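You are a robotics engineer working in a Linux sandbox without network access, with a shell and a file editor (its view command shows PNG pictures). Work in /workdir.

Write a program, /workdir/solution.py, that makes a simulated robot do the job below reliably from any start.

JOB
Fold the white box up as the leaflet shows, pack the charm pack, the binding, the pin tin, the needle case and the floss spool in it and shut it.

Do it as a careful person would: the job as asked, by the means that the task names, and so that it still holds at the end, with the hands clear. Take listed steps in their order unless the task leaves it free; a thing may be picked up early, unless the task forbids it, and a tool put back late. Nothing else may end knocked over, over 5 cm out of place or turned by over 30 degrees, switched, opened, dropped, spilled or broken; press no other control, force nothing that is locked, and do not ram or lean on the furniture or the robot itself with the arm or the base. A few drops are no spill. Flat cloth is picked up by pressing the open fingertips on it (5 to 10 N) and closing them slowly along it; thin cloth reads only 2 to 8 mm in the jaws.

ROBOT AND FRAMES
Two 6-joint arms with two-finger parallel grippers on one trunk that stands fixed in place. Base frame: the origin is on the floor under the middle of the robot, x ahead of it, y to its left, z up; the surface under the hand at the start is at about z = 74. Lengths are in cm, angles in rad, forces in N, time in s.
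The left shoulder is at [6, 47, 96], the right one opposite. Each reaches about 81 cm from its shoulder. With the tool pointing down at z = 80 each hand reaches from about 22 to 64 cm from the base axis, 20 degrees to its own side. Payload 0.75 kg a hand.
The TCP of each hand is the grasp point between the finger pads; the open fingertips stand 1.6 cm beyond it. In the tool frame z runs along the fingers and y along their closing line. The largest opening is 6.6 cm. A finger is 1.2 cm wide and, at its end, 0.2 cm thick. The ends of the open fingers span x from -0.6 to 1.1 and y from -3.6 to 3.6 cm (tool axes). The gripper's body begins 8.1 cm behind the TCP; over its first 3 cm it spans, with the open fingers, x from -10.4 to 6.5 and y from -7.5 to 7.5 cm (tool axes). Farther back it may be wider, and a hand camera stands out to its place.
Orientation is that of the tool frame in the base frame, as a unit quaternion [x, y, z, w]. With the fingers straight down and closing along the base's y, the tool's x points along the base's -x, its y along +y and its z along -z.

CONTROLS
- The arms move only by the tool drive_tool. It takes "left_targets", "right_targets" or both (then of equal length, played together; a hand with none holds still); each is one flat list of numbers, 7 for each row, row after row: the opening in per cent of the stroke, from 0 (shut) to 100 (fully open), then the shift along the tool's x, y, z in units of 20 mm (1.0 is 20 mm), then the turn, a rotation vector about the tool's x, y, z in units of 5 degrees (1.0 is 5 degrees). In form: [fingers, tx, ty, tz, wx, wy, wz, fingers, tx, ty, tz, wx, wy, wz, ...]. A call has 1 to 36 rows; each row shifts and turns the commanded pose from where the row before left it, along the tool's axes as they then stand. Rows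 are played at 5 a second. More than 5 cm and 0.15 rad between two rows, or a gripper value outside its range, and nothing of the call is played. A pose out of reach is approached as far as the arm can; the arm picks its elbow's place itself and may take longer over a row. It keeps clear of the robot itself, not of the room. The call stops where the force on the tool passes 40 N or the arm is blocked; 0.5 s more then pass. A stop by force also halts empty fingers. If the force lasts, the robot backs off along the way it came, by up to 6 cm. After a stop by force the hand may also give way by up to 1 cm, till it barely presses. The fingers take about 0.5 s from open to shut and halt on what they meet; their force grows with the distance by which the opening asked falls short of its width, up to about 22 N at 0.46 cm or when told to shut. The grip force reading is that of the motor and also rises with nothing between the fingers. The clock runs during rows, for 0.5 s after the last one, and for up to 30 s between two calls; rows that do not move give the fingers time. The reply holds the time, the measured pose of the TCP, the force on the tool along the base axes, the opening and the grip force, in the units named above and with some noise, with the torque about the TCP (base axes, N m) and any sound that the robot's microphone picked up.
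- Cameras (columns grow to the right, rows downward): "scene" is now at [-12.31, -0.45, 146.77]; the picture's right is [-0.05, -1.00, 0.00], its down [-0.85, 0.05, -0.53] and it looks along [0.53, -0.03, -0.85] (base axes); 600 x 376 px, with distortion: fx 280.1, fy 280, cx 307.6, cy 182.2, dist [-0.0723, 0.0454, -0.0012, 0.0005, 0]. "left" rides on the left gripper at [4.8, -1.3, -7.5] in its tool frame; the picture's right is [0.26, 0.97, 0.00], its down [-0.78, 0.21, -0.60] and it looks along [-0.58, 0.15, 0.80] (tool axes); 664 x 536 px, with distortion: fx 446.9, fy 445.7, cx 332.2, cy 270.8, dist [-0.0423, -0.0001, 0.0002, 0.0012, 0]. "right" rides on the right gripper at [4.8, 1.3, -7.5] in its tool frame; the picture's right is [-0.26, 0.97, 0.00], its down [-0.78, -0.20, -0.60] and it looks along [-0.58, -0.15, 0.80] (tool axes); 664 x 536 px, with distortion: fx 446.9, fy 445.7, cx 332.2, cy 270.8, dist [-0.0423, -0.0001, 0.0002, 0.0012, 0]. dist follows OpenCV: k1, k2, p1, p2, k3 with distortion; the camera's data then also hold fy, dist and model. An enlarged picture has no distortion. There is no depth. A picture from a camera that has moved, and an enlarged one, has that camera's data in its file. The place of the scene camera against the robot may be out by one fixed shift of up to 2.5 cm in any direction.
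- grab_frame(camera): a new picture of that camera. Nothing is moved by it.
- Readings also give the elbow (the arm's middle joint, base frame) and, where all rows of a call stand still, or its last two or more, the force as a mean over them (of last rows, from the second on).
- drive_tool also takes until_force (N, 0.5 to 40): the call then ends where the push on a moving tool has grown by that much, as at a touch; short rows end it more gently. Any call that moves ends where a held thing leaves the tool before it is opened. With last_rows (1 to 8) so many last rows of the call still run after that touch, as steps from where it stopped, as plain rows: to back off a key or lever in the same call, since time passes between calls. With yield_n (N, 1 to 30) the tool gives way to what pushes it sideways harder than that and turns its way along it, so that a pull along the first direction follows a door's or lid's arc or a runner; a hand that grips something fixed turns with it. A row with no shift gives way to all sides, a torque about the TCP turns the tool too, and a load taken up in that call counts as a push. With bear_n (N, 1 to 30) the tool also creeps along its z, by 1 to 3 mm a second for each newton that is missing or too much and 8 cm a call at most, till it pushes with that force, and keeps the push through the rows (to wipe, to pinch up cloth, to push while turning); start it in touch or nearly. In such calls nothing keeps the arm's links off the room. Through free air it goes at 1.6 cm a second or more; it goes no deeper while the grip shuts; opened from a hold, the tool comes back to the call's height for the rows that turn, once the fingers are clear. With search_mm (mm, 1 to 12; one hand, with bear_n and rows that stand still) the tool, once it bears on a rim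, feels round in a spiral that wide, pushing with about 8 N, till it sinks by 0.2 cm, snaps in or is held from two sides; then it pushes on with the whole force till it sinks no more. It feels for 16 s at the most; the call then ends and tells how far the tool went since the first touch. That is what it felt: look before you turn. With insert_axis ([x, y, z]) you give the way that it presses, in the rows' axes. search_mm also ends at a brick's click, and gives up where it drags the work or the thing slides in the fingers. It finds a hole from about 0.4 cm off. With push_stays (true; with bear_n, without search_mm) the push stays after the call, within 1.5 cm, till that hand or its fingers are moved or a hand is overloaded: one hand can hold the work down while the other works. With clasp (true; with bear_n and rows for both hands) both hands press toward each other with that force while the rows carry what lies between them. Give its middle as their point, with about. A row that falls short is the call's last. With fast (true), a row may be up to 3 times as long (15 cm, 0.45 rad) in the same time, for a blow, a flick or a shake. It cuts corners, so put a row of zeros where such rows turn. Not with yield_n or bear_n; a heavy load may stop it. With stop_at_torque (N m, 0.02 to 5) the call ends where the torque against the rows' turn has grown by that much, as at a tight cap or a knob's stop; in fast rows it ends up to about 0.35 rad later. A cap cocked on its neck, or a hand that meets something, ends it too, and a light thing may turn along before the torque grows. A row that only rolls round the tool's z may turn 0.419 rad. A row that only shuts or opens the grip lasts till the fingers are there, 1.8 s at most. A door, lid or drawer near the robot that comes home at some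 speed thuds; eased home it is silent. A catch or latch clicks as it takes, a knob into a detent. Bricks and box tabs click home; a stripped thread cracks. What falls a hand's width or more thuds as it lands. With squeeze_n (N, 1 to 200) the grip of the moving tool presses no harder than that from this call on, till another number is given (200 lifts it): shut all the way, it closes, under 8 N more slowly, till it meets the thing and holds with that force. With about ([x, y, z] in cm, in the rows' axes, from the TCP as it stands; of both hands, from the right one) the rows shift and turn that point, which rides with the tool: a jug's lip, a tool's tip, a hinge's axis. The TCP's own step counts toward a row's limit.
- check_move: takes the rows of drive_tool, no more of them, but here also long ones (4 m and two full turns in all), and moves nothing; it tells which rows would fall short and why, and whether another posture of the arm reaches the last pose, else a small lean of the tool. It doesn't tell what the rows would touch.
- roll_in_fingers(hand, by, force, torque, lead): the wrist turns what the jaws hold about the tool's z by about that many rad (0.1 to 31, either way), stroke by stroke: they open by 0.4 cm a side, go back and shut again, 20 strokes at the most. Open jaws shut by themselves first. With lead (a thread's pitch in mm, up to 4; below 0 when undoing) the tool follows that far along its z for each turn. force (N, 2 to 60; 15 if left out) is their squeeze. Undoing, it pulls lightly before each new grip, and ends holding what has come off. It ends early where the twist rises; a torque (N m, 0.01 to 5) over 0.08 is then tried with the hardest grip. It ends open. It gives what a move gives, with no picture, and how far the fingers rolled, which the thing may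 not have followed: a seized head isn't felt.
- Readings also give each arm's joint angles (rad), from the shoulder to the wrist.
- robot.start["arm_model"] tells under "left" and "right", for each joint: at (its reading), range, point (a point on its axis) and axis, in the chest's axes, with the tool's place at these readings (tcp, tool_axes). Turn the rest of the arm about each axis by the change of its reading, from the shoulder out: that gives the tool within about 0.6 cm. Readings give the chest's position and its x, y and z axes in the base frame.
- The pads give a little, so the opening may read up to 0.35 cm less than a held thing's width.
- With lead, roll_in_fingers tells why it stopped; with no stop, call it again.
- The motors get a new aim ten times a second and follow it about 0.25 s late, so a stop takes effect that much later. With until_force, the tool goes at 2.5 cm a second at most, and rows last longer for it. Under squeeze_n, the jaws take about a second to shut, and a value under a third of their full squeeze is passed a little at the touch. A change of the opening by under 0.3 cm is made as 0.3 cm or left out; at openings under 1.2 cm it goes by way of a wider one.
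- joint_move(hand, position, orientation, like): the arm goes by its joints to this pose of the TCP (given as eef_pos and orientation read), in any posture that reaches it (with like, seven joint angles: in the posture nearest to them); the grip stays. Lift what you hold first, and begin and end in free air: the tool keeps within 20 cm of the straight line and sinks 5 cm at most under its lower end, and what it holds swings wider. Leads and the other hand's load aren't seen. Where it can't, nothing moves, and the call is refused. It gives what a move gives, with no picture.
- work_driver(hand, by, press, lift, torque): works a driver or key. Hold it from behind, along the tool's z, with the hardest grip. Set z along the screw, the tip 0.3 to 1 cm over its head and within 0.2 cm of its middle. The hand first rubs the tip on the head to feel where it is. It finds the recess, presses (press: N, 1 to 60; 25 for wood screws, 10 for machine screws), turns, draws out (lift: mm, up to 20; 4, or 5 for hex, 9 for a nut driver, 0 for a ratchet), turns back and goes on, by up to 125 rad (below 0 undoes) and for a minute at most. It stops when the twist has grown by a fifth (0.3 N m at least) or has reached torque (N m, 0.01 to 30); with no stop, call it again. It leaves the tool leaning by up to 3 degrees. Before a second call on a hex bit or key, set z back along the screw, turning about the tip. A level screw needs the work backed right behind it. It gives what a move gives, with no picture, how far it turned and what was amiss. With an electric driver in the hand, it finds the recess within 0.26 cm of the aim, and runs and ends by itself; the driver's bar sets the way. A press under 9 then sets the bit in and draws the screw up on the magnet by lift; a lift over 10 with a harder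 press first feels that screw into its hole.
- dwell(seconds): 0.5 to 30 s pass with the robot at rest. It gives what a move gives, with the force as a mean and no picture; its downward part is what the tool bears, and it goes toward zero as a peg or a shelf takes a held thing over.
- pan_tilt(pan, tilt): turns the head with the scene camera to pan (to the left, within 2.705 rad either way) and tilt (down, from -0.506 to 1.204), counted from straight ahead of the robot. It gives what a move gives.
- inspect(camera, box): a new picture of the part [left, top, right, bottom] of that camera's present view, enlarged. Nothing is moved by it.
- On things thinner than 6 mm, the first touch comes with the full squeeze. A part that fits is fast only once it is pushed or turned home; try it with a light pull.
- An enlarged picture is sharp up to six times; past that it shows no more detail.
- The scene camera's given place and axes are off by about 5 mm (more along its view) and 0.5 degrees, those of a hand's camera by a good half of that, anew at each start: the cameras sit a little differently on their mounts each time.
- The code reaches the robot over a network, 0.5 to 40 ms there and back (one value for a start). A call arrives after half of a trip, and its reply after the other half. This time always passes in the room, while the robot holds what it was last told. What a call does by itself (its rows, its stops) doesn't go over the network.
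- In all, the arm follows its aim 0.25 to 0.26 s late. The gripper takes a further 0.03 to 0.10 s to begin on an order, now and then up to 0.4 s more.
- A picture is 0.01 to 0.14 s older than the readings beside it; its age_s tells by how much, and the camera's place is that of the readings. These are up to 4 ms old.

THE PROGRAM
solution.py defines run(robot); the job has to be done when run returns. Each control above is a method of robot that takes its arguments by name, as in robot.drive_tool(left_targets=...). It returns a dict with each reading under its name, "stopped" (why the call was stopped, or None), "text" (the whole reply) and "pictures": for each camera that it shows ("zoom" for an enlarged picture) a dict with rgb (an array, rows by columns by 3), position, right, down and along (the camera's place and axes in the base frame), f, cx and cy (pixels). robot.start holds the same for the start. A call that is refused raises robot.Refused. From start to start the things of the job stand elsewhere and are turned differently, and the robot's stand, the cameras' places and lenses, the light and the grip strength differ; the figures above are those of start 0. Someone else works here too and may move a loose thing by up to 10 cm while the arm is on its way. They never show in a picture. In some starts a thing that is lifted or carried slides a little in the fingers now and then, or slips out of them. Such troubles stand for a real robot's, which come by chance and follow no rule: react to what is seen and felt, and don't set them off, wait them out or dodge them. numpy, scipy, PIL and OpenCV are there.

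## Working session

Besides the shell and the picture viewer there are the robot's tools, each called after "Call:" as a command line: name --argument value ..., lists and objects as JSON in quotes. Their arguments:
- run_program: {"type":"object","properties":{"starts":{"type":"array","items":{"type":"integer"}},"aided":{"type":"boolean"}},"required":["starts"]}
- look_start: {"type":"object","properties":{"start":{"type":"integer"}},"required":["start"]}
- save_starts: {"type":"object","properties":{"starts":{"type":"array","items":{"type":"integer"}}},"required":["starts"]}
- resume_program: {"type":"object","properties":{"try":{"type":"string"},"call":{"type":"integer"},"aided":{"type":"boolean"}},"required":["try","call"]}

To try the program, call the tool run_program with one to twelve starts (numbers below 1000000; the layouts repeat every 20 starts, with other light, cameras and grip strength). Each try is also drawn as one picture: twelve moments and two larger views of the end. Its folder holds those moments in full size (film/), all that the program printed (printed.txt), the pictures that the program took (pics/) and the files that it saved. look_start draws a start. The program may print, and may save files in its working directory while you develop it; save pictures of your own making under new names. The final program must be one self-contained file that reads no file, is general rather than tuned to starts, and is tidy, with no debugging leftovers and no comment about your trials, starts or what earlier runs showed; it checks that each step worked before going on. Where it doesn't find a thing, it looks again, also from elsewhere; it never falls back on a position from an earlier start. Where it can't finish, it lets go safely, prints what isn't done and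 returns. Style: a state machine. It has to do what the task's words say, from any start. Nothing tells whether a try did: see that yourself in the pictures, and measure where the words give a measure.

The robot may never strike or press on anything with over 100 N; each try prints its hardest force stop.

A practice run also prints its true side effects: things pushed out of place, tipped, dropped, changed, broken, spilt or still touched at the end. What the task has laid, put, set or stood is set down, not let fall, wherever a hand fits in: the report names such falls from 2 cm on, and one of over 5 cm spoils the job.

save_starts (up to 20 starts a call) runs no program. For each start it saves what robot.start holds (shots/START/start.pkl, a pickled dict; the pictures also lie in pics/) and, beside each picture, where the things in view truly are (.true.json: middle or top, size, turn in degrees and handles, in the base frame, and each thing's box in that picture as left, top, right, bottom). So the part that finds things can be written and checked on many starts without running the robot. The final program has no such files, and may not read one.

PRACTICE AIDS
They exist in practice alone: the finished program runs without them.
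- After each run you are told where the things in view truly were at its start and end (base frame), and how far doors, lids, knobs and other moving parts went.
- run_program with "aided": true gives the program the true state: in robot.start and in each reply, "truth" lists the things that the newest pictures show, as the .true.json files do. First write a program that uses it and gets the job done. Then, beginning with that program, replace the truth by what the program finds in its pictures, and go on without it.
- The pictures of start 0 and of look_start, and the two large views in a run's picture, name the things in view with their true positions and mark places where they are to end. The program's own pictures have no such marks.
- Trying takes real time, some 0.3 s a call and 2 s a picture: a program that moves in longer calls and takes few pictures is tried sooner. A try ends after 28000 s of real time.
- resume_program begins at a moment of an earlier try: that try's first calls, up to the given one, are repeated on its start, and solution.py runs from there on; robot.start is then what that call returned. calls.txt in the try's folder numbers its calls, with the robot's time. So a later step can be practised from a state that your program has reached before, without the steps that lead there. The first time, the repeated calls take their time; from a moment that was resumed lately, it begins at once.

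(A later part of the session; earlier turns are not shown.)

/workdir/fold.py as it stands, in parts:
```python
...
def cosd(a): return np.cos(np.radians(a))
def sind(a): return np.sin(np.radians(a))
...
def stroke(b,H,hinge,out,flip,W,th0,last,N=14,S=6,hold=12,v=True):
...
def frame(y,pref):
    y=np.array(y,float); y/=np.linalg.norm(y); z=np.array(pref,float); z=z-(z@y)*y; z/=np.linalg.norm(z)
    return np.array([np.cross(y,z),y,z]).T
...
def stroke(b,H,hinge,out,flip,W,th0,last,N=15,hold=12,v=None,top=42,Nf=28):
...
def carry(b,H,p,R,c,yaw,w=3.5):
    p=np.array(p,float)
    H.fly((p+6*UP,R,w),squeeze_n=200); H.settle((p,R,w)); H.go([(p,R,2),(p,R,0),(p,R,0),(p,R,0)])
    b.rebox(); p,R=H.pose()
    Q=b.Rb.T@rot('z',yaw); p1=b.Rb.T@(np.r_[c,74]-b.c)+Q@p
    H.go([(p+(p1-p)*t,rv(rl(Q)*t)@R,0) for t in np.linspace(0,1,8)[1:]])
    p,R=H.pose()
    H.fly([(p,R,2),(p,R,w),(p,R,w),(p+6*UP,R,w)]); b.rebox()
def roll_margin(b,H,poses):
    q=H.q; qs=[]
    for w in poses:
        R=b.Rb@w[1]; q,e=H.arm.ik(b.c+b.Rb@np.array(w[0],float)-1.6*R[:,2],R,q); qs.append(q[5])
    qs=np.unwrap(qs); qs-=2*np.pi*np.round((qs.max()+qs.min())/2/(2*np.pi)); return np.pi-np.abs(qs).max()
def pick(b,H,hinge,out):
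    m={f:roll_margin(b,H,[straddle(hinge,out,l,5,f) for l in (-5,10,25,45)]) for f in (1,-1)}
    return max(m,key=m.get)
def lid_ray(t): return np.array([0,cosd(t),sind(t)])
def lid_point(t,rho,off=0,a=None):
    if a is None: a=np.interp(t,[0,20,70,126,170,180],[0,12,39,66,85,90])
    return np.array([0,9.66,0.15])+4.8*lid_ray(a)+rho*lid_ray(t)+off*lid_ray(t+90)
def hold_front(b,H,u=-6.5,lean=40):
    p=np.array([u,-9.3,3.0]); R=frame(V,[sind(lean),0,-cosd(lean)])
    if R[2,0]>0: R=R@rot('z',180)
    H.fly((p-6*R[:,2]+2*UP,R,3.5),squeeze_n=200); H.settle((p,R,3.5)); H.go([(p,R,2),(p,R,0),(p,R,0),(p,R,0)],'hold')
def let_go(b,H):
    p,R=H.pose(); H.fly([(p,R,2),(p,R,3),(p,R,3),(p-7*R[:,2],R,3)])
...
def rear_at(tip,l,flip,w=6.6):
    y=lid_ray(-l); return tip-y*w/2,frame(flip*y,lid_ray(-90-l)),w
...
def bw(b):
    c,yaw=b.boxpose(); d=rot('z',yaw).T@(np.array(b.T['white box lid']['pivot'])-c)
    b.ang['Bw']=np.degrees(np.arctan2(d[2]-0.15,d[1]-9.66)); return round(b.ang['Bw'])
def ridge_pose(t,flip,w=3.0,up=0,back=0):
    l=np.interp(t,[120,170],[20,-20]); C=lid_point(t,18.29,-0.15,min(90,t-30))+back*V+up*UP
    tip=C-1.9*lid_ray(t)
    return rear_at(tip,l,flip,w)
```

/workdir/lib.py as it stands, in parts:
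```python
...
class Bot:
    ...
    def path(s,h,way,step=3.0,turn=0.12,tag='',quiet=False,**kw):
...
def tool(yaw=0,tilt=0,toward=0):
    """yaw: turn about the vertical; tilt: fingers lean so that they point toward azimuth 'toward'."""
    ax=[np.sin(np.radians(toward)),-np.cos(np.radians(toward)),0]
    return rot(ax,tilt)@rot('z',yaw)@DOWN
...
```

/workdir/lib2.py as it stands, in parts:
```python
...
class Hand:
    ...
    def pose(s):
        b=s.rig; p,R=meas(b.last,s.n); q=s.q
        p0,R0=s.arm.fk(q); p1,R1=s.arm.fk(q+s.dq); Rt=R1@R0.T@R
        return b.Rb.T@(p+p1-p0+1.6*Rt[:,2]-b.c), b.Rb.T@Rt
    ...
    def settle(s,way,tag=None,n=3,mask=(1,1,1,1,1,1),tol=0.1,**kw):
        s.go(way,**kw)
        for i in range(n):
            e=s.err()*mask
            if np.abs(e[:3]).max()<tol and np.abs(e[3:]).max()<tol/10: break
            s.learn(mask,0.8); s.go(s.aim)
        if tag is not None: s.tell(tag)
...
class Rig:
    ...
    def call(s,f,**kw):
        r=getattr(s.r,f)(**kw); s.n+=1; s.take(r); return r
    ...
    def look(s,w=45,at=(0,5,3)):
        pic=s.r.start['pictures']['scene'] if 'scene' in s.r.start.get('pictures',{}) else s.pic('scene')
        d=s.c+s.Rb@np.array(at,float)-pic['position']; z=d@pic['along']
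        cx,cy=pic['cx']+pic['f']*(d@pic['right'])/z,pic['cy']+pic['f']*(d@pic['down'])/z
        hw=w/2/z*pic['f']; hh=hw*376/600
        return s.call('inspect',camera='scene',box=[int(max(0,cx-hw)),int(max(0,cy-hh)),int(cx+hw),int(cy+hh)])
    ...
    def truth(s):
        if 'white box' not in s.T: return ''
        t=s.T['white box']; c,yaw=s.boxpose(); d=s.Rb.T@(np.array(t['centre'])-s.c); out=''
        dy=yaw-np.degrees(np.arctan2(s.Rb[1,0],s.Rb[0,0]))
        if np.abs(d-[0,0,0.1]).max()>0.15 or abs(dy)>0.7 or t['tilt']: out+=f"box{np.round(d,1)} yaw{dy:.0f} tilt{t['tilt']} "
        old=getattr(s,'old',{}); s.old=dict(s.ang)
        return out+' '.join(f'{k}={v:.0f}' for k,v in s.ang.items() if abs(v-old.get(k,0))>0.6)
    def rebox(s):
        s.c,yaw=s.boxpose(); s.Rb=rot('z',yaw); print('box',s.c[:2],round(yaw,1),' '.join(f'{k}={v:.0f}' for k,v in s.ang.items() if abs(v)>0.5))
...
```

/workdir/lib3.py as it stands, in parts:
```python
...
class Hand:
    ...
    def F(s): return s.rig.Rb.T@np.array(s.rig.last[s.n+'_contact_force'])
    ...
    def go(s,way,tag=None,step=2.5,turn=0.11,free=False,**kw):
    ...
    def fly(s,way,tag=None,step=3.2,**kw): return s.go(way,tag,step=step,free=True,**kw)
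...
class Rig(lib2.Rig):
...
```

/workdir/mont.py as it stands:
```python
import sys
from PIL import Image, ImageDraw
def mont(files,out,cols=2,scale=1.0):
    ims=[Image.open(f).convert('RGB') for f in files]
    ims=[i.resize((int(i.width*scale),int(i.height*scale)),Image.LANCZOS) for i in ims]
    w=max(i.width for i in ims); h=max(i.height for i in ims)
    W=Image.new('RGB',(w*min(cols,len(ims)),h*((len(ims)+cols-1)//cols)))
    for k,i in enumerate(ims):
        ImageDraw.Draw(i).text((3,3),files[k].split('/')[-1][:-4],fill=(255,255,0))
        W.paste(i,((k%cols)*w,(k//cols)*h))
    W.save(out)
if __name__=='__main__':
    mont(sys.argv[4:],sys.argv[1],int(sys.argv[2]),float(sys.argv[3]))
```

View /workdir/v/m.png

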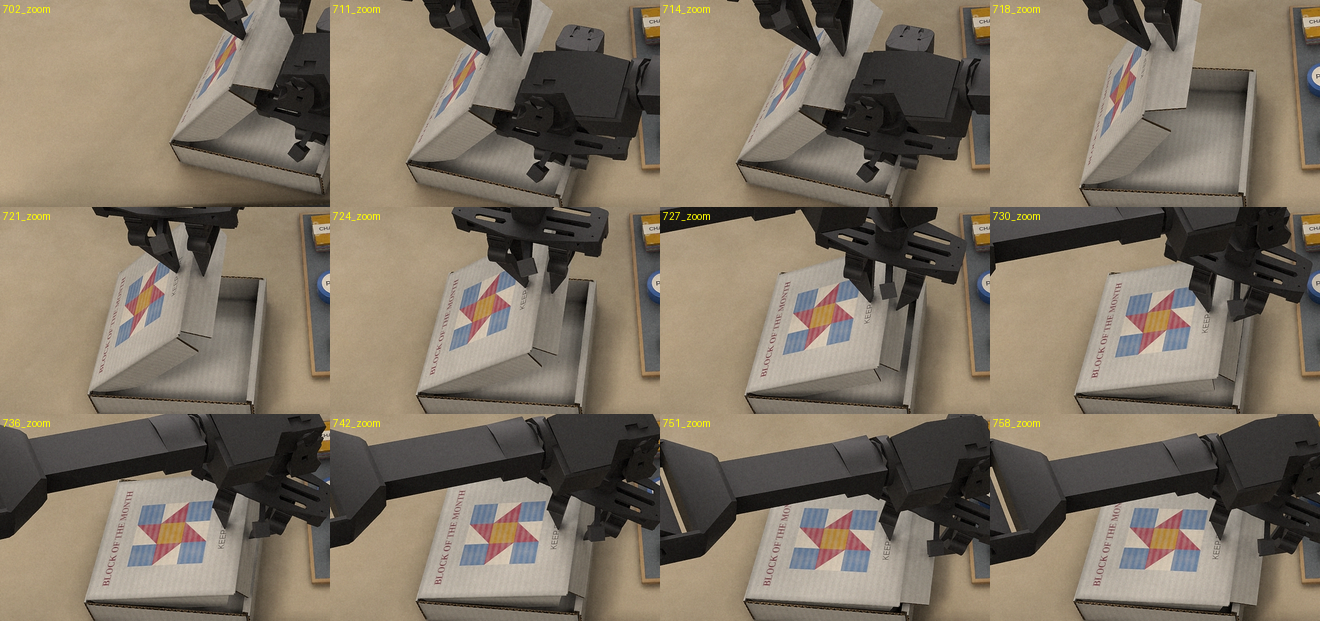

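```bash
cd /workdir && cat > solution.py <<'E'
import sys; sys.path.insert(0,'/workdir')
from fold import *
def run(robot):
    b=Rig(robot,resume=629); L,R=b.L,b.R; b.look(55,(0,15,0)); b.rebox()
    R.g=0
    f=pick(b,L,(0,32.6,0),V)
    def show(t):
        b.look(40,(0,0,5)); print(t,L.pose()[0].round(1),L.F.round(),L.w,'Bw',bw(b),b.truth())
    for w in (5,4,3): L.go(ridge_pose(126,f,w))
    let_go(b,R); R.fly(((-5,-30,14),tool(0,20,90))); show('free'); b.rebox()
    ts=[126,135,145,155,162,166,169,172,175]
    w=3
    for a,c in zip(ts[:-1],ts[1:]):
        r=L.go([ridge_pose(t,f,w,back=0.3) for t in np.linspace(a,c,5)[1:]]); show(c)
        while 150<c<165 and b.ang['Tk']<102 and w>1.5:
            w-=0.35; L.go(ridge_pose(c,f,w,back=0.3)); show(w)
        if r['stopped'] or L.F[2]>18: return
    print('MARK',b.n)
    p,Q,w=ridge_pose(175,f,w); L.go([(p,Q,w),(p,Q,w)]); show('x')
    tip=p+Q[:,1]*f*w/2
    for t in (175,178,180): L.go(ridge_pose(t,f,5)); show(t)
    p,Q,w=ridge_pose(180,f,5); L.go([(p,Q,w,-10*UP)]*5,'press'); b.call('dwell',seconds=3); show('pressed')
    print('MARK',b.n)
    L.go((p+0.5*UP,Q,w)); show('ease'); L.fly((p+15*UP+10*V,Q,w)); show('off'); b.rebox()
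    b.call('dwell',seconds=20); show('later')
E
```

```text
(no output)
```

Call:
resume_program --try "051_start0" --call 629 --aided true

```text
start 0: the program ran to its end; ended at 1016 s after 74 calls; force stops 0; side effects: kit box flap is still touched; picture: runs/053_start0/film.png
truly, at the start (base frame, cm): white box middle [43.1, 22.2, 74.1], turned -6.0 degrees; charm pack middle [52.4, -8.8, 75.7], turned -86.0 degrees; white box inside top [43.1, 22.4, 74.3], turned -6.0 degrees; binding middle [47.4, -16.4, 75.9], turned -90.0 degrees; pin tin middle [42.4, -8.4, 75.7], turned -90.0 degrees; needle case middle [33.4, -10.0, 75.6], turned -96.0 degrees; floss spool middle [37.9, -16.9, 76.0], turned -90.0 degrees; white box left side middle [31.6, 23.5, 74.1], turned to 0.0 degrees (shut 90.0, open 0.0); white box front wall middle [41.8, 10.2, 74.1], turned to -0.0 degrees (shut 90.0, open 0.0); white box wall top middle [41.5, 7.5, 74.1], turned to -0.0 degrees (shut 90.0, open 0.0); white box left front ear middle [30.3, 11.3, 74.1], turned to -0.0 degrees (shut 90.0, open 0.0); white box back wall middle [44.5, 34.2, 74.1], turned to -0.0 degrees (shut 90.0, open 0.0); white box right side middle [54.6, 20.9, 74.1], turned to 0.0 degrees (shut 90.0, open 0.0); white box inner wall middle [41.2, 4.8, 74.1], turned to 0.0 degrees (shut 90.0, open 0.0); white box left back ear middle [33.0, 35.4, 74.1], turned to 0.0 degrees (shut 90.0, open 0.0); white box right front ear middle [53.2, 8.8, 74.1], turned to -0.0 degrees (shut 90.0, open 0.0)
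truly, at the end (base frame, cm): white box middle [33.6, 14.2, 74.1], turned -6.0 degrees; charm pack middle [52.4, -8.8, 75.7], turned -86.0 degrees; white box inside top [33.6, 14.4, 74.3], turned -6.0 degrees; binding middle [47.4, -16.4, 75.9], turned -90.0 degrees; pin tin middle [42.4, -8.4, 75.7], turned -90.0 degrees; needle case middle [33.4, -10.0, 75.6], turned -96.0 degrees; floss spool middle [37.9, -16.9, 76.0], turned -90.0 degrees; white box lid flap middle [33.8, 15.7, 94.2], turned to 67.0 degrees (shut 90.0, open 0.0); white box lid middle [34.4, 21.9, 86.4], turned to 58.4 degrees (shut 90.0, open 0.0); white box left lid wing middle [26.0, 21.0, 85.8], turned to 101.3 degrees (shut 90.0, open 0.0); white box wall top middle [32.6, 4.9, 79.0], turned to 80.1 degrees (shut 90.0, open 0.0); white box inner wall middle [32.6, 5.3, 76.7], turned to 98.9 degrees (shut 90.0, open 0.0); white box front wall middle [32.6, 4.6, 76.6], turned to 89.5 degrees (shut 90.0, open 0.0); white box right side middle [42.7, 13.2, 76.6], turned to 89.0 degrees (shut 90.0, open 0.0); white box left front ear middle [26.4, 5.6, 76.6], turned to 89.6 degrees (shut 90.0, open 0.0); white box left side middle [24.5, 15.2, 76.6], turned to 89.0 degrees (shut 90.0, open 0.0)
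truly, parts that move: white box left side turns from 90 (shut) to 0 (open) degrees: 0 at the start, 0 to 89 on the way, 89 at the end; white box front wall turns from 90 (shut) to 0 (open) degrees: -0 at the start, -0 to 90.6 on the way, 89.5 at the end; white box wall top turns from 90 (shut) to 0 (open) degrees: -0 at the start, -0 to 80.1 on the way, 80.1 at the end; white box left front ear turns from 90 (shut) to 0 (open) degrees: -0 at the start, -0 to 90.1 on the way, 89.6 at the end; white box back wall turns from 90 (shut) to 0 (open) degrees: -0 at the start, -0 to 90.5 on the way, 61.6 at the end; white box right side turns from 90 (shut) to 0 (open) degrees: 0 at the start, 0 to 89 on the way, 89 at the end; white box inner wall turns from 90 (shut) to 0 (open) degrees: 0 at the start, 0 to 100.4 on the way, 98.9 at the end; white box left back ear turns from 90 (shut) to 0 (open) degrees: 0 at the start, 0 to 90 on the way, 89.8 at the end
box [34.9 12.1] -16.6 Tk=78 LF=90 Wt=80 Iw=100 Fw=90 Lid=35 Ls=89 LW=102 Rs=89 LB=90 Bw=90
free [ 0.  -1.8 19.4] [-0. -0.  3.] 3.04 Bw 91 box[-1.  -1.   0.1] yaw10 tilt0 Tk=72 Iw=99 Lid=33 Bw=91
box [33.7 11.4] -6.1 Tk=72 LF=90 Wt=80 Iw=99 Fw=90 Lid=33 Ls=89 LW=101 Rs=89 LB=90 Bw=91
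135 [-0.1 -3.5 16.8] [-7.  7.  0.] 3.04 Bw 91 box[-0.6 -0.3  0.1] yaw-2 tilt0 Tk=82 Lid=43
145 [-0.1 -5.3 14.3] [-6.  8. -0.] 3.04 Bw 91 box[-0.6 -0.3  0.1] yaw-2 tilt0 Lid=53
155 [-0.1 -6.6 11.6] [-6. 10.  0.] 3.04 Bw 91 box[-0.5 -0.3  0.1] yaw-1 tilt0 Lid=63 RW=89
2.65 [-0.2 -6.5 11.3] [  9. -11.  -0.] 2.64 Bw 90 box[-0.6  0.   0.1] yaw-1 tilt0 Tk=84 Lid=64 Bw=90
2.3 [-0.2 -6.4 11.4] [  8. -12.  -1.] 2.38 Bw 91 box[-0.6  0.2  0.1] yaw-1 tilt0 Tk=86 Bw=91
1.9499999999999997 [-0.1 -6.2 11.4] [  8. -11.  -2.] 2.05 Bw 91 box[-0.6  0.4  0.1] yaw-0 tilt0 Tk=90
1.5999999999999996 [-0.1 -6.  11.4] [  8. -11.  -1.] 1.62 Bw 90 box[-0.6  0.7  0.1] yaw-1 tilt0 Tk=93 Lid=66 Bw=90
1.2499999999999996 [-0.1 -5.8 11.5] [  8. -11.  -1.] 1.32 Bw 91 box[-0.6  1.1  0.1] yaw-1 tilt0 Bw=91
162 [ 0.1 -6.5  9.8] [-7. 10.  0.] 1.25 Bw 90 box[-0.5  1.1  0.1] yaw-1 tilt0 Tk=86 Lid=71 Bw=90
166 [ 0.1 -6.8  8.6] [-8. 11.  1.] 1.25 Bw 91 box[-0.5  1.1  0.1] yaw-1 tilt0 Tk=85 Lid=75 Bw=91
169 [ 0.1 -7.   8.2] [-8. 12.  5.] 1.29 Bw 90 box[-0.4  1.   0.2] yaw-1 tilt0 Lid=77 Bw=90
172 [ 0.1 -7.3  8.1] [-6. 10. 14.] 1.42 Bw 91 box[-0.4  0.9  0.4] yaw-0 tilt1 Tk=84 Bw=91
175 [ 0.3 -7.4  7.6] [-5.  7. 17.] 1.45 Bw 87 box[-0.2  0.4  0.2] yaw-1 tilt0 Tk=72 Lid=82 Bw=87
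MARK 678
x [ 0.3 -7.7  7. ] [-4.  6.  1.] 1.29 Bw 89 box[-0.2  0.4  0.1] yaw-1 tilt0 Tk=66 Bw=89
175 [ 0.1 -9.2  5.5] [-8. 13.  2.] 5.08 Bw 90 box[-0.4  0.1  0.1] yaw-0 tilt0 Tk=62 Bw=90
178 [ 0.1 -9.3  4.8] [-8. 14.  5.] 5.12 Bw 90 box[-0.4  0.1  0.1] yaw-1 tilt0 Tk=48 Lid=85
180 [ 0.2 -9.6  4.5] [-1.  2.  7.] 5.12 Bw 90 box[-0.3 -0.   0.1] yaw-1 tilt0 Tk=38 Lid=86
[691] press l p=[ 0.3 -9.6  4.3] e=[ 0.26 -0.55  0.01] [-0.6  0.3  0.5] F=[-5 10 18] w=5.21 g=3.7 | box[-0.3 -0.   0.1] yaw-1 tilt0 Tk=30 Fw=90 Lid=87
pressed [ 0.2 -9.6  4.2] [-3.  9. 18.] 5.21 Bw 90 box[-0.3 -0.   0.1] yaw-1 tilt0 
MARK 694
ease [ 0.1 -9.5  4.4] [ 4. -5. -2.] 5.05 Bw 90 box[-0.4 -0.   0.1] yaw-0 tilt0 Tk=33 Fw=90
off [ 0.1  0.8 18.8] [  7. -10.   0.] 5.05 Bw 61 box[-0.4  2.8  0.1] yaw0 tilt0 Tk=67 Lid=58 Bw=61
box [33.6 14.2] -6.1 Tk=67 LF=90 Wt=80 Iw=99 Fw=90 Lid=58 Ls=89 LW=101 Rs=89 LB=90 Bw=61 RW=89
later [ 0.4 -1.9 19. ] [ 2. -3. -0.] 5.05 Bw 60 Bw=60
```

```bash
cd /workdir && cat runs/049_start0/solution.py; cat runs/051_start0/solution.py; cat runs/047_start0/solution.py; grep -v "^   TEXT" runs/051_start0/printed.txt | cut -c1-170 | head -40
```

```text
import sys; sys.path.insert(0,'/workdir')
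from fold import *
def run(robot):
    b=Rig(robot,resume=563); L,R=b.L,b.R; b.look(55,(0,15,0)); b.rebox()
    carry(b,R,(-4,-9.3,2.5),frame(V,[0.25,0,-1])@rot('z',0),(34.5,12),-17)
    hold_front(b,R,-3,10); b.look(55,(0,15,0)); b.rebox()
    f=pick(b,L,(0,32.6,0),V)
    lift_lid(b,L,f); b.look(55,(0,15,0)); b.rebox()
    print('MARK',b.n)
    t0=b.ang['Bw']+b.ang['Lid']
    p,Q,w=lid_pose(t0,f,0.8); L.fly((p+4*V+8*UP,Q,w)); L.fly([(p+4*V,Q,w),(p,Q,w)],'under')
    for a,c in ((t0,50),(50,90),(90,118)):
        L.go([lid_pose(t,f) for t in np.linspace(a,c,11)[1:]],'push'); b.look(55,(0,10,8))
    print('MARK',b.n)
    let_go(b,R); R.fly(((-5,-30,14),tool(0,20,90))); b.look(55,(0,10,8)); L.tell('free')
    for a,c in ((118,135),(135,150),(150,160),(160,168),(168,174),(174,180)):
        r=L.go([lid_pose(t,f) for t in np.linspace(a,c,6)[1:]],'push'); b.look(45,(0,0,5))
        if r['stopped']: return
    p,Q,w=lid_pose(180,f); L.go([(p,Q,w,-10*UP)]*5,'press'); b.call('dwell',seconds=10)
    print('MARK',b.n)
    L.go((p+0.5*UP,Q,w),'ease'); L.fly((p+15*UP+10*V,Q,w),'off'); b.look(45,(0,0,5)); b.rebox()
import sys; sys.path.insert(0,'/workdir')
from fold import *
def run(robot):
    b=Rig(robot,resume=588); L,R=b.L,b.R; b.look(55,(0,15,0)); b.rebox()
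    R.g=0
    f=pick(b,L,(0,32.6,0),V)
    t0=bw(b)+b.ang['Lid']
    def P(t,off=0):
        l=np.interp(t,[50,120,170],[40,15,0]); a=np.interp(t,[0,20,70,118,180],[0,12,44,75,90])
        return rear_at(lid_point(t,18.14,-0.15-off,a)-1.8*lid_ray(max(t,50)),l,f)
    p,Q,w=P(t0,0.8); L.fly((p+4*V+8*UP,Q,w)); L.fly([(p+4*V,Q,w),(p,Q,w)],'under')
    for t in range(20,131,10):
        L.go([P(x) for x in np.linspace(t-10,t,4)[1:]]); b.look(40,(-5,10,5)); T=b.T
        print(t,L.F.round(),L.w,'Lid',b.ang['Lid'],'Bw',bw(b),'Tk',b.ang['Tk'],'LB',b.ang['LB'],'RB',b.ang.get('RB'),'tilt',T['white box']['tilt'],'hinge',(b.Rb.T@(T['white box lid']['pivot']-b.c)).round(1))
    print('MARK',b.n)
import sys; sys.path.insert(0,'/workdir')
from fold import *
def run(robot):
    b=Rig(robot,resume=470); L,R=b.L,b.R; b.look(); b.rebox()
    L.fly(((0,5,14),tool(0)))
    carry(b,L,(0,-9.3,2.5),tool(0),(35,13),-24)
    for n,s in (('LW',-1),):
      for i in range(6):
        h=(8.58*s,23.5,0); f=pick(b,L,h,s*U)
        L.fly(((0,15,16),straddle(h,s*U,0,5,f)[1]))
        b.look(50,(0,25,0))
        stroke(b,L,h,s*U,f,4.07,b.ang.get(n,0),170,v=1,hold=3)
        print('MARK',b.n)
        if b.ang[n]>70: break
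    L.fly(((-20,35,25),tool(0))); b.look(55,(0,15,0)); b.rebox()
    print('MARK',b.n)
box [34.8 12.1] -16.2 Wt=80 LF=90 Iw=100 Fw=90 Tk=78 Ls=89 Rs=89 Lid=8 LW=102 RW=89 LB=86 RB=86
[593] under l p=[-0.1 28.4  4.5] e=[-0.08 -0.21 -0.1 ] [-0.4  0.3 -0.4] F=[ 7  4 -6] w=6.6 g=0.1 | RB=86 Bw=5
20 [ 6.  3. -5.] 6.6 Lid 11.4 Bw 9 Tk 78.1 LB 86.2 RB 85.9 tilt 0 hinge [ 0.  14.4  0.9]
30 [ 7.  3. -4.] 6.6 Lid 16.5 Bw 15 Tk 78.1 LB 86.2 RB 85.9 tilt 0 hinge [ 0.  14.3  1.4]
40 [ 7.  4. -4.] 6.6 Lid 21.4 Bw 20 Tk 78.1 LB 86.2 RB 85.9 tilt 0 hinge [ 0.1 14.2  1.8]
50 [ 6.  4. -4.] 6.6 Lid 26.5 Bw 26 Tk 78.1 LB 86.2 RB 85.9 tilt 1 hinge [ 0.1 14.1  2.3]
60 [-1.  1. -5.] 6.6 Lid 28.8 Bw 34 Tk 78.1 LB 86.2 RB 85.9 tilt 1 hinge [ 0.1 13.8  2.9]
70 [-0.  2. -5.] 6.6 Lid 30.6 Bw 41 Tk 78.1 LB 86.2 RB 85.9 tilt 1 hinge [ 0.2 13.4  3.4]
80 [ 0.  1. -4.] 6.6 Lid 30.7 Bw 49 Tk 78.1 LB 86.2 RB 85.9 tilt 0 hinge [ 0.1 12.8  3.8]
90 [-8.  3. -0.] 6.6 Lid 31.1 Bw 58 Tk 78.1 LB 86.8 RB 85.9 tilt 0 hinge [ 0.2 12.2  4.2]
100 [-7.  4. -2.] 6.6 Lid 31.0 Bw 67 Tk 78.1 LB 87.6 RB 85.9 tilt 0 hinge [ 0.2 11.6  4.6]
110 [-8.  5.  0.] 6.6 Lid 30.7 Bw 77 Tk 78.1 LB 88.4 RB 85.9 tilt 0 hinge [ 0.2 10.8  4.8]
120 [-6.  4. -0.] 6.6 Lid 30.0 Bw 86 Tk 78.1 LB 89.3 RB 85.9 tilt 0 hinge [ 0.2 10.1  4.9]
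130 [-7.  6.  0.] 6.6 Lid 35.1 Bw 91 Tk 78.1 LB 90.0 RB 85.9 tilt 0 hinge [0.1 9.6 4.9]
MARK 629
```

```bash
cd /workdir && cat > solution.py <<'E'
import sys; sys.path.insert(0,'/workdir')
from fold import *
def run(robot):
    b=Rig(robot,resume=563); L,R=b.L,b.R; b.look(55,(0,15,0)); b.rebox()
    carry(b,R,(-4,-9.3,2.5),frame(V,[0.25,0,-1])@rot('z',0),(34.5,12),-17)
    hold_front(b,R,-3,10); b.look(55,(0,15,0)); b.rebox()
    f=pick(b,L,(0,32.6,0),V)
    for i in range(3):
        b.look(50,(0,25,0))
        stroke(b,L,(0,32.6,0),V,f,3.9,b.ang['Tk'],170,v=1,hold=12,Nf=32)
        L.fly(((0,40,16),L.pose()[1])); b.look(50,(0,25,0)); b.rebox()
        print('MARK',b.n)
        if b.ang['Tk']>99: break
E
```

```text
(no output)
```

Call:
resume_program --try "047_start0" --call 563 --aided true

```text
start 0: the program ran to its end; ended at 976 s after 42 calls; force stops 1, the hardest at 40 N; side effects: kit box front is still touched; kit box inner is still touched; picture: runs/054_start0/film.png
truly, at the start (base frame, cm): white box middle [43.1, 22.2, 74.1], turned -6.0 degrees; charm pack middle [52.4, -8.8, 75.7], turned -86.0 degrees; white box inside top [43.1, 22.4, 74.3], turned -6.0 degrees; binding middle [47.4, -16.4, 75.9], turned -90.0 degrees; pin tin middle [42.4, -8.4, 75.7], turned -90.0 degrees; needle case middle [33.4, -10.0, 75.6], turned -96.0 degrees; floss spool middle [37.9, -16.9, 76.0], turned -90.0 degrees; white box left side middle [31.6, 23.5, 74.1], turned to 0.0 degrees (shut 90.0, open 0.0); white box front wall middle [41.8, 10.2, 74.1], turned to -0.0 degrees (shut 90.0, open 0.0); white box wall top middle [41.5, 7.5, 74.1], turned to -0.0 degrees (shut 90.0, open 0.0); white box left front ear middle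 [30.3, 11.3, 74.1], turned to -0.0 degrees (shut 90.0, open 0.0); white box back wall middle [44.5, 34.2, 74.1], turned to -0.0 degrees (shut 90.0, open 0.0); white box right side middle [54.6, 20.9, 74.1], turned to 0.0 degrees (shut 90.0, open 0.0); white box inner wall middle [41.2, 4.8, 74.1], turned to 0.0 degrees (shut 90.0, open 0.0); white box left back ear middle [33.0, 35.4, 74.1], turned to 0.0 degrees (shut 90.0, open 0.0); white box right front ear middle [53.2, 8.8, 74.1], turned to -0.0 degrees (shut 90.0, open 0.0)
truly, at the end (base frame, cm): white box middle [35.2, 11.5, 74.2], turned -17.0 degrees; charm pack middle [52.4, -8.8, 75.7], turned -86.0 degrees; white box inside top [35.2, 11.6, 74.3], turned -17.0 degrees; binding middle [47.4, -16.4, 75.9], turned -90.0 degrees; needle case middle [33.4, -10.0, 75.6], turned -96.0 degrees; floss spool middle [37.9, -16.9, 76.0], turned -90.0 degrees; white box wall top middle [32.4, 2.6, 79.1], turned to 80.1 degrees (shut 90.0, open 0.0); white box inner wall middle [32.5, 2.9, 76.7], turned to 100.3 degrees (shut 90.0, open 0.0); white box front wall middle [32.3, 2.3, 76.6], turned to 90.1 degrees (shut 90.0, open 0.0); white box left side middle [26.4, 14.2, 76.6], turned to 88.8 degrees (shut 90.0, open 0.0); white box right side middle [43.9, 8.7, 76.6], turned to 88.8 degrees (shut 90.0, open 0.0); white box lid flap middle [44.9, 42.3, 76.1], turned to 103.6 degrees (shut 90.0, open 0.0); white box left back ear middle [31.8, 22.5, 76.6], turned to 86.2 degrees (shut 90.0, open 0.0); white box right back ear middle [44.2, 18.6, 76.6], turned to 85.9 degrees (shut 90.0, open 0.0); kit box parts board middle [43.4, -12.4, 74.4], turned -90.0 degrees; white box back wall middle [38.8, 23.0, 74.1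], turned to 0.1 degrees (shut 90.0, open 0.0)
truly, parts that move: white box left side turns from 90 (shut) to 0 (open) degrees: 0 at the start, 0 to 88.8 on the way, 88.8 at the end; white box front wall turns from 90 (shut) to 0 (open) degrees: -0 at the start, -0 to 90.2 on the way, 90.1 at the end; white box wall top turns from 90 (shut) to 0 (open) degrees: -0 at the start, -0 to 80.5 on the way, 80.1 at the end; white box left front ear turns from 90 (shut) to 0 (open) degrees: -0 at the start, -0 to 89.6 on the way, 89.6 at the end; white box back wall turns from 90 (shut) to 0 (open) degrees: -0 at the start, -0.2 to 0.1 on the way, 0.1 at the end; white box right side turns from 90 (shut) to 0 (open) degrees: 0 at the start, 0 to 88.8 on the way, 88.8 at the end; white box inner wall turns from 90 (shut) to 0 (open) degrees: 0 at the start, 0 to 100.3 on the way, 100.3 at the end; white box left back ear turns from 90 (shut) to 0 (open) degrees: 0 at the start, 0 to 86.3 on the way, 86.2 at the end

box [38.4 11.4] -21.8 Wt=80 Fw=90 Iw=100 LF=90 LW=102 Tk=87 Ls=89 Rs=89 LB=86 RB=86
box [35.2 11.9] -17.4 Wt=80 Fw=90 Iw=99 LF=90 LW=102 Tk=87 Ls=89 Rs=89 LB=86 RB=86
[575] hold r p=[-2.9 -9.2  3.1] e=[0.06 0.12 0.06] [ 0.2 -0.  -0.2] F=[ 1 16  0] w=0.86 g=22.2 | Iw=100 Rs=89 LB=86 RB=86
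box [35.2 11.9] -17.6 Wt=80 Fw=90 Iw=100 LF=90 LW=102 Tk=87 Ls=89 Rs=89 LB=86 RB=86
[586] close l p=[-0.1 30.8 -0.1] e=[0.02 0.15 0.03] [ 0.7  0.2 -1.2] F=[ 3  1 13] w=4.36 g=12.1 | Tk=94 RW=89
[587] roll13 l p=[-0.1 30.3  0.3] e=[-0.07 -0.03 -0.03] [-0.8  0.1  1.8] F=[ 2  2 20] w=3.37 g=0.0 | Tk=143
[588] roll25 l p=[-0.2 29.6  0.4] e=[-0.12 -0.13 -0.1 ] [-2.3 -0.7  3.6] F=[-8  5 26] w=2.21 g=0.0 | Tk=158
[589] roll38 l p=[-0.2 29.3  0.5] e=[-0.14 -0.19 -0.15] [-3.  -0.8  4. ] F=[-6  6 27] w=1.75 g=0.0 | Tk=159
   r 2.89 th 158.0
[590] pivot l p=[-0.3 29.   0.1] e=[-0.07  0.31 -0.42] [-2.  -0.2  4.3] F=[ 9  7 11] w=2.28 g=0.0 | box[ 0.1 -0.3  0.2] yaw0 tilt0 Fw=90 Tk=172
[591] press l p=[-0.4 29.   0.1] e=[-0.1   0.39 -0.27] [-2.2 -0.4  4.4] F=[ 4  8 25] w=2.28 g=0.2 | box[ 0.1 -0.4  0.1] yaw0 tilt0 
[592] press l p=[-0.4 29.   0.1] e=[-0.11  0.5  -0.07] [-2.1 -0.3  4.4] F=[-3 10 28] w=2.31 g=0.2 | box[ 0.1 -0.4  0.1] yaw0 tilt0 
[593] press l p=[-0.4 29.   0.1] e=[-0.1   0.56  0.02] [-2.  -0.2  4.6] F=[-3 10 30] w=2.31 g=0.1 | box[ 0.1 -0.4  0.2] yaw0 tilt0 
[594] press l p=[-0.4 29.   0.1] e=[-0.1   0.57  0.07] [-2.  -0.1  4.6] F=[-3  9 31] w=2.31 g=0.0 | box[ 0.1 -0.4  0.2] yaw0 tilt0 
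[595] press l p=[-0.4 28.9  0.1] e=[-0.09  0.58  0.07] [-2.  -0.1  4.6] F=[-5  9 34] w=2.31 g=0.1 | box[ 0.  -0.4  0.2] yaw0 tilt0 
[596] press l p=[-0.4 28.9  0.1] e=[-0.1   0.55  0.04] [-2.  -0.1  4.6] F=[-4 10 30] w=2.31 g=0.1 | box[ 0.  -0.4  0.2] yaw0 tilt0 
[597] press l p=[-0.3 28.9  0.1] e=[-0.08  0.58  0.09] [-2.  -0.1  4.6] F=[-3 10 34] w=2.31 g=0.1 | box[ 0.  -0.4  0.2] yaw0 tilt0 
[598] held l p=[-0.3 28.9  0.1] e=[-0.07  0.55  0.08] [-1.9 -0.1  4.6] F=[-4 10 35] w=2.31 g=0.0 | box[ 0.  -0.4  0.2] yaw0 tilt0 
   STOP stopped in row 5 (left hand): the force on the tool passed its limit at 40 N (the readings
[599] back l p=[-0.4 28.8  0.5] e=[ 0.06 -0.55  0.65] [-12.9  -1.7   4.7] F=[ 3 -1  5] w=2.38 g=0.2 | box[ 0.  -0.4  0.2] yaw0 tilt0 Tk=158
   d 3.99 trim -1 drift [-0.07 -0.95  0.04] box [35.2 11.5] -17.4 Wt=80 Fw=90 Iw=100 LF=90 LW=102 Tk=104 Ls=89 Rs=89 LB=86 RB=86 RW=89
box [35.2 11.5] -17.5 Wt=80 Fw=90 Iw=100 LF=90 LW=102 Tk=104 Ls=89 Rs=89 LB=86 RB=86 RW=89
MARK 605
```

```bash
cd /workdir && cat >> fold.py <<'E'
def lift_by_wing(b,H,top=55,s=-1,th=100):
    a=-s*U*(-cosd(th))+UP*sind(th); n=np.cross(V,a)
    def P(t,w,f):
        Q=rot('x',t*0.6); p=lid_point(t,14.0,2.4*sind(th))+U*(s*8.58+2.4*a[0])
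        return p,Q@frame(f*n,-a),w
    f=max((1,-1),key=lambda f:roll_margin(b,H,[P(0,0,f),P(top,0,f)]))
    p,R,w=P(0,3.0,f); H.fly((p-7*R[:,2],R,w),squeeze_n=12); H.settle((p,R,w)); H.go([P(0,w,f) for w in (1.5,0,0,0,0)],'wing')
    H.go([P(t,0,f) for t in np.linspace(0,top,14)[1:]],'lift'); b.call('dwell',seconds=3)
    H.go([P(t,0,f) for t in np.linspace(top,25,8)[1:]],'down')
    p,R,w=P(25,3,f); H.fly([(p,R,w)]*3+[(p-6*R[:,2],R,w)],'off',squeeze_n=200)
E
cat > solution.py <<'E'
import sys; sys.path.insert(0,'/workdir')
from fold import *
def run(robot):
    b=Rig(robot,resume=605); L,R=b.L,b.R; b.look(55,(0,15,0)); b.rebox()
    R.g=0
    def show(t):
        b.look(45,(0,3,5)); print(t,L.pose()[0].round(1),L.F.round(),L.w,'Bw',bw(b),b.truth())
    lift_by_wing(b,L); b.look(55,(0,15,0)); b.rebox()
    print('MARK',b.n)
    f=pick(b,L,(0,32.6,0),V)
    t0=bw(b)+b.ang['Lid']
    def P(t,off=0):
        l=np.interp(t,[50,120,170],[40,15,0]); a=np.interp(t,[0,20,70,118,180],[0,12,44,75,90])
        return rear_at(lid_point(t,18.14,-0.15-off,a)-1.8*lid_ray(max(t,50)),l,f)
    p,Q,w=P(t0,0.8); L.fly((p+4*V+8*UP,Q,w)); L.fly([(p+4*V,Q,w),(p,Q,w)],'under')
    L.go([P(x) for x in np.linspace(t0,105,20)[1:]]); show(105)
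    print('MARK',b.n)
    p,Q=R.pose(); R.fly([(p,Q,2),(p,Q,3),(p,Q,3),(p+3.5*UP,Q,3),(p+4*UP-12*V,Q,3)]); show('free')
    R.fly(((-5,-30,14),tool(0,20,90))); b.rebox()
    L.go([P(x) for x in np.linspace(105,120,5)[1:]]); show(120)
    ts=[120,126,135,145,155,162,166,169,172,175]
    w=4
    for a,c in zip(ts[:-1],ts[1:]):
        r=L.go([ridge_pose(t,f,w,back=0.3) for t in np.linspace(a,c,5)[1:]]); show(c)
        if r['stopped'] or L.F[2]>18: return
    print('MARK',b.n)
    for t in (175,178,180): L.go(ridge_pose(t,f,5)); show(t)
    p,Q,w=ridge_pose(180,f,5); L.go([(p,Q,w,-10*UP)]*5,'press'); b.call('dwell',seconds=3); show('pressed')
    print('MARK',b.n)
    L.go((p+0.5*UP,Q,w)); show('ease'); L.fly((p+15*UP+10*V,Q,w)); show('off'); b.rebox()
    b.call('dwell',seconds=20); show('later')
E
```

```text
(no output)
```

Call:
resume_program --try "054_start0" --call 605 --aided true

```text
start 0: the program ran to its end; ended at 1054 s after 74 calls; force stops 1, the hardest at 40 N; side effects: kit box lid is still touched; picture: runs/055_start0/film.png
truly, at the start (base frame, cm): white box middle [43.1, 22.2, 74.1], turned -6.0 degrees; charm pack middle [52.4, -8.8, 75.7], turned -86.0 degrees; white box inside top [43.1, 22.4, 74.3], turned -6.0 degrees; binding middle [47.4, -16.4, 75.9], turned -90.0 degrees; pin tin middle [42.4, -8.4, 75.7], turned -90.0 degrees; needle case middle [33.4, -10.0, 75.6], turned -96.0 degrees; floss spool middle [37.9, -16.9, 76.0], turned -90.0 degrees; white box left side middle [31.6, 23.5, 74.1], turned to 0.0 degrees (shut 90.0, open 0.0); white box front wall middle [41.8, 10.2, 74.1], turned to -0.0 degrees (shut 90.0, open 0.0); white box wall top middle [41.5, 7.5, 74.1], turned to -0.0 degrees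 (shut 90.0, open 0.0); white box left front ear middle [30.3, 11.3, 74.1], turned to -0.0 degrees (shut 90.0, open 0.0); white box back wall middle [44.5, 34.2, 74.1], turned to -0.0 degrees (shut 90.0, open 0.0); white box right side middle [54.6, 20.9, 74.1], turned to 0.0 degrees (shut 90.0, open 0.0); white box inner wall middle [41.2, 4.8, 74.1], turned to 0.0 degrees (shut 90.0, open 0.0); white box left back ear middle [33.0, 35.4, 74.1], turned to 0.0 degrees (shut 90.0, open 0.0); white box right front ear middle [53.2, 8.8, 74.1], turned to -0.0 degrees (shut 90.0, open 0.0)
truly, at the end (base frame, cm): white box middle [32.8, 8.9, 74.1], turned -12.0 degrees; charm pack middle [52.4, -8.9, 75.7], turned -85.0 degrees; white box inside top [32.9, 9.1, 74.3], turned -12.0 degrees; binding middle [47.4, -16.4, 75.9], turned -89.0 degrees; pin tin middle [42.4, -8.5, 75.7], turned -89.0 degrees; needle case middle [33.4, -10.1, 75.6], turned -95.0 degrees; floss spool middle [37.9, -17.0, 76.0], turned -90.0 degrees; white box lid flap middle [33.0, 10.0, 92.7], turned to 103.8 degrees (shut 90.0, open 0.0); white box lid middle [34.3, 15.9, 86.3], turned to 58.1 degrees (shut 90.0, open 0.0); white box right lid wing middle [42.5, 12.4, 85.6], turned to 88.7 degrees (shut 90.0, open 0.0); white box left lid wing middle [25.7, 16.0, 85.6], turned to 98.8 degrees (shut 90.0, open 0.0); white box wall top middle [30.9, -0.2, 79.0], turned to 79.6 degrees (shut 90.0, open 0.0); white box right side middle [41.8, 7.0, 76.6], turned to 89.4 degrees (shut 90.0, open 0.0); white box inner wall middle [31.0, 0.2, 76.7], turned to 99.4 degrees (shut 90.0, open 0.0); white box front wall middle [30.8, -0.5, 76.6], turned to 89.5 degrees (shut 90.0, open 0.0); white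 box left side middle [23.8, 10.9, 76.6], turned to 89.4 degrees (shut 90.0, open 0.0)
truly, parts that move: white box left side turns from 90 (shut) to 0 (open) degrees: 0 at the start, 0 to 89.4 on the way, 89.4 at the end; white box front wall turns from 90 (shut) to 0 (open) degrees: -0 at the start, -0 to 90.2 on the way, 89.5 at the end; white box wall top turns from 90 (shut) to 0 (open) degrees: -0 at the start, -0 to 80.5 on the way, 79.6 at the end; white box left front ear turns from 90 (shut) to 0 (open) degrees: -0 at the start, -0 to 89.6 on the way, 89.6 at the end; white box back wall turns from 90 (shut) to 0 (open) degrees: -0 at the start, -0.2 to 90.5 on the way, 63.6 at the end; white box right side turns from 90 (shut) to 0 (open) degrees: 0 at the start, 0 to 89.4 on the way, 89.4 at the end; white box inner wall turns from 90 (shut) to 0 (open) degrees: 0 at the start, 0 to 100.5 on the way, 99.4 at the end; white box left back ear turns from 90 (shut) to 0 (open) degrees: 0 at the start, 0 to 88.6 on the way, 88.6 at the end
1 20.4 15.3] e=[ 0.1   0.55 -0.11] [ 1.2 -0.4  0.3] F=[-6  6  1] w=0.26 g=11.7 | box[0.1 0.  0.3] yaw-0 tilt1 LW=99 Lid=12
[615] down l p=[-8.1 26.1  9.5] e=[0.02 0.07 0.06] [ 0.7 -0.5 -0.2] F=[ 2 -2  3] w=0.23 g=11.8 | Lid=5
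[616] off l p=[-7.1 24.5 15. ] e=[-0.02 -0.01 -0.14] [ 0.5 -0.5 -0.2] F=[ 1 -1 -4] w=3.04 g=0.2 | Lid=-2
box [35.2 11.5] -17.5 Wt=80 Iw=100 Fw=90 Ls=89 Rs=89 Tk=104 LB=86 RB=86 LW=99 Lid=-2 RW=89 LF=90
MARK 618
[620] under l p=[-0.1 28.6  2.1] e=[-0.1  -0.3  -0.32] [-0.2  0.6 -0.2] F=[ 7  4 -5] w=6.6 g=0.0 | LF=90 Bw=9
105 [ 0.1  4.8 21.3] [-8.  4. -1.] 6.6 Bw 88 Lid=11 Bw=88
MARK 623
free [ 0.1  4.8 21.3] [-7.  3. -1.] 6.6 Bw 79 box[ 0.2 -4.1  0.3] yaw2 tilt1 Iw=99 Lid=6 Bw=79
box [34.1  7.5] -16.0 Wt=80 Iw=99 Fw=90 Ls=89 Rs=89 Tk=104 LB=89 RB=89 LW=99 Lid=6 RW=89 LF=90 Bw=78
120 [ 0.2  0.1 19.5] [-8.  6. -0.] 6.6 Bw 91 LB=89 RB=89 Lid=24 Bw=91
126 [ 0.3 -0.9 18.3] [-8.  6. -1.] 4.03 Bw 93 box[-0.3 -0.2  0.4] yaw1 tilt1 Lid=31 Bw=93
135 [ 0.2 -3.  16.4] [-9.  7. -0.] 4.03 Bw 92 box[-0.3 -0.3  0.3] yaw2 tilt1 Lid=41 Bw=92
145 [ 0.4 -4.9 14. ] [-9.  8.  1.] 4.03 Bw 90 box[-0.6 -0.6  0.1] yaw4 tilt0 Lid=51 Bw=90
155 [ 0.5 -6.2 11.2] [-9. 10. -1.] 4.03 Bw 90 box[-0.6 -0.6  0.1] yaw4 tilt0 Lid=62
162 [ 0.5 -6.9  9.1] [-10.  13.   1.] 3.99 Bw 90 box[-0.6 -0.6  0.1] yaw3 tilt0 Lid=69
166 [ 0.5 -7.2  7.9] [-10.  12.   1.] 4.03 Bw 90 box[-0.6 -0.6  0.1] yaw4 tilt0 Lid=74
169 [ 0.6 -7.4  6.9] [-11.  15.   1.] 4.03 Bw 90 box[-0.6 -0.6  0.1] yaw4 tilt0 Lid=77
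172 [ 0.6 -7.5  6. ] [-12.  15.   2.] 4.03 Bw 91 box[-0.4 -0.6  0.1] yaw4 tilt0 Lid=81
175 [ 0.8 -7.7  5.4] [-5.  6.  3.] 3.99 Bw 91 box[-0.4 -0.6  0.1] yaw4 tilt0 Lid=83
MARK 657
175 [ 0.8 -8.2  5.2] [-12.  14.   3.] 5.02 Bw 91 box[-0.6 -0.8  0.1] yaw4 tilt0 
178 [ 1.  -8.6  5.4] [-20.  25.   8.] 5.02 Bw 90 box[-0.6 -0.9  0.2] yaw5 tilt0 Bw=90
180 [ 0.6 -8.3  3.6] [-5.  6.  4.] 5.02 Bw 90 box[-0.9 -0.6  0.1] yaw4 tilt0 Lid=89
[667] press l p=[ 0.1 -8.5  2.8] e=[ 0.07  0.55 -1.4 ] [0.5 0.5 0.4] F=[-7  9 11] w=5.08 g=2.0 | box[-1.2 -0.6  0.1] yaw3 tilt0 Lid=92
pressed [ 0.1 -8.5  2.8] [-4.  7. 11.] 5.08 Bw 91 box[-1.2 -0.6  0.1] yaw3 tilt0 Bw=91
MARK 670
ease [ 0.9 -8.9  6.4] [-15.  17.   8.] 5.02 Bw 86 box[-1.  -0.7  0.1] yaw4 tilt0 Lid=84 Bw=86
off [ 0.3  1.3 18.4] [ 11. -10.   0.] 5.02 Bw 64 box[-1.7  1.1  0.1] yaw4 tilt0 Lid=58 Bw=64
box [32.8  9. ] -12.1 Wt=80 Iw=99 Fw=90 Ls=89 Rs=89 Tk=104 LB=89 RB=89 LW=99 Lid=58 RW=89 LF=90 Bw=64
later [ 1.9  0.2 18.6] [ 5. -6. -1.] 5.02 Bw 63 Bw=63
```

```bash
cd /workdir && python3 mont.py v/m.png 4 0.55 $(ls runs/055_start0/pics/*zoom.png | sed -n '3p;4p;6p;9p;11p;13p;14p;15p;16p;17p;18p;19p'); head -8 runs/055_start0/printed.txt | cut -c1-200
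```

```text
box [35.2 11.5] -17.4 Wt=80 Iw=100 Fw=90 Ls=89 Rs=89 Tk=104 LB=86 RB=86
[612] wing l p=[-8.1 28.6  2.6] e=[0.08 0.13 0.1 ] [ 0.6  0.1 -0.3] F=[-1  1  2] w=0.23 g=11.9 | LW=100 RW=89
[613] lift l p=[-8.1 20.4 15.3] e=[ 0.1   0.55 -0.11] [ 1.2 -0.4  0.3] F=[-6  6  1] w=0.26 g=11.7 | box[0.1 0.  0.3] yaw-0 tilt1 LW=99 Lid=12
[615] down l p=[-8.1 26.1  9.5] e=[0.02 0.07 0.06] [ 0.7 -0.5 -0.2] F=[ 2 -2  3] w=0.23 g=11.8 | Lid=5
[616] off l p=[-7.1 24.5 15. ] e=[-0.02 -0.01 -0.14] [ 0.5 -0.5 -0.2] F=[ 1 -1 -4] w=3.04 g=0.2 | Lid=-2
box [35.2 11.5] -17.5 Wt=80 Iw=100 Fw=90 Ls=89 Rs=89 Tk=104 LB=86 RB=86 LW=99 Lid=-2 RW=89 LF=90
MARK 618
[620] under l p=[-0.1 28.6  2.1] e=[-0.1  -0.3  -0.32] [-0.2  0.6 -0.2] F=[ 7  4 -5] w=6.6 g=0.0 | LF=90 Bw=9
```

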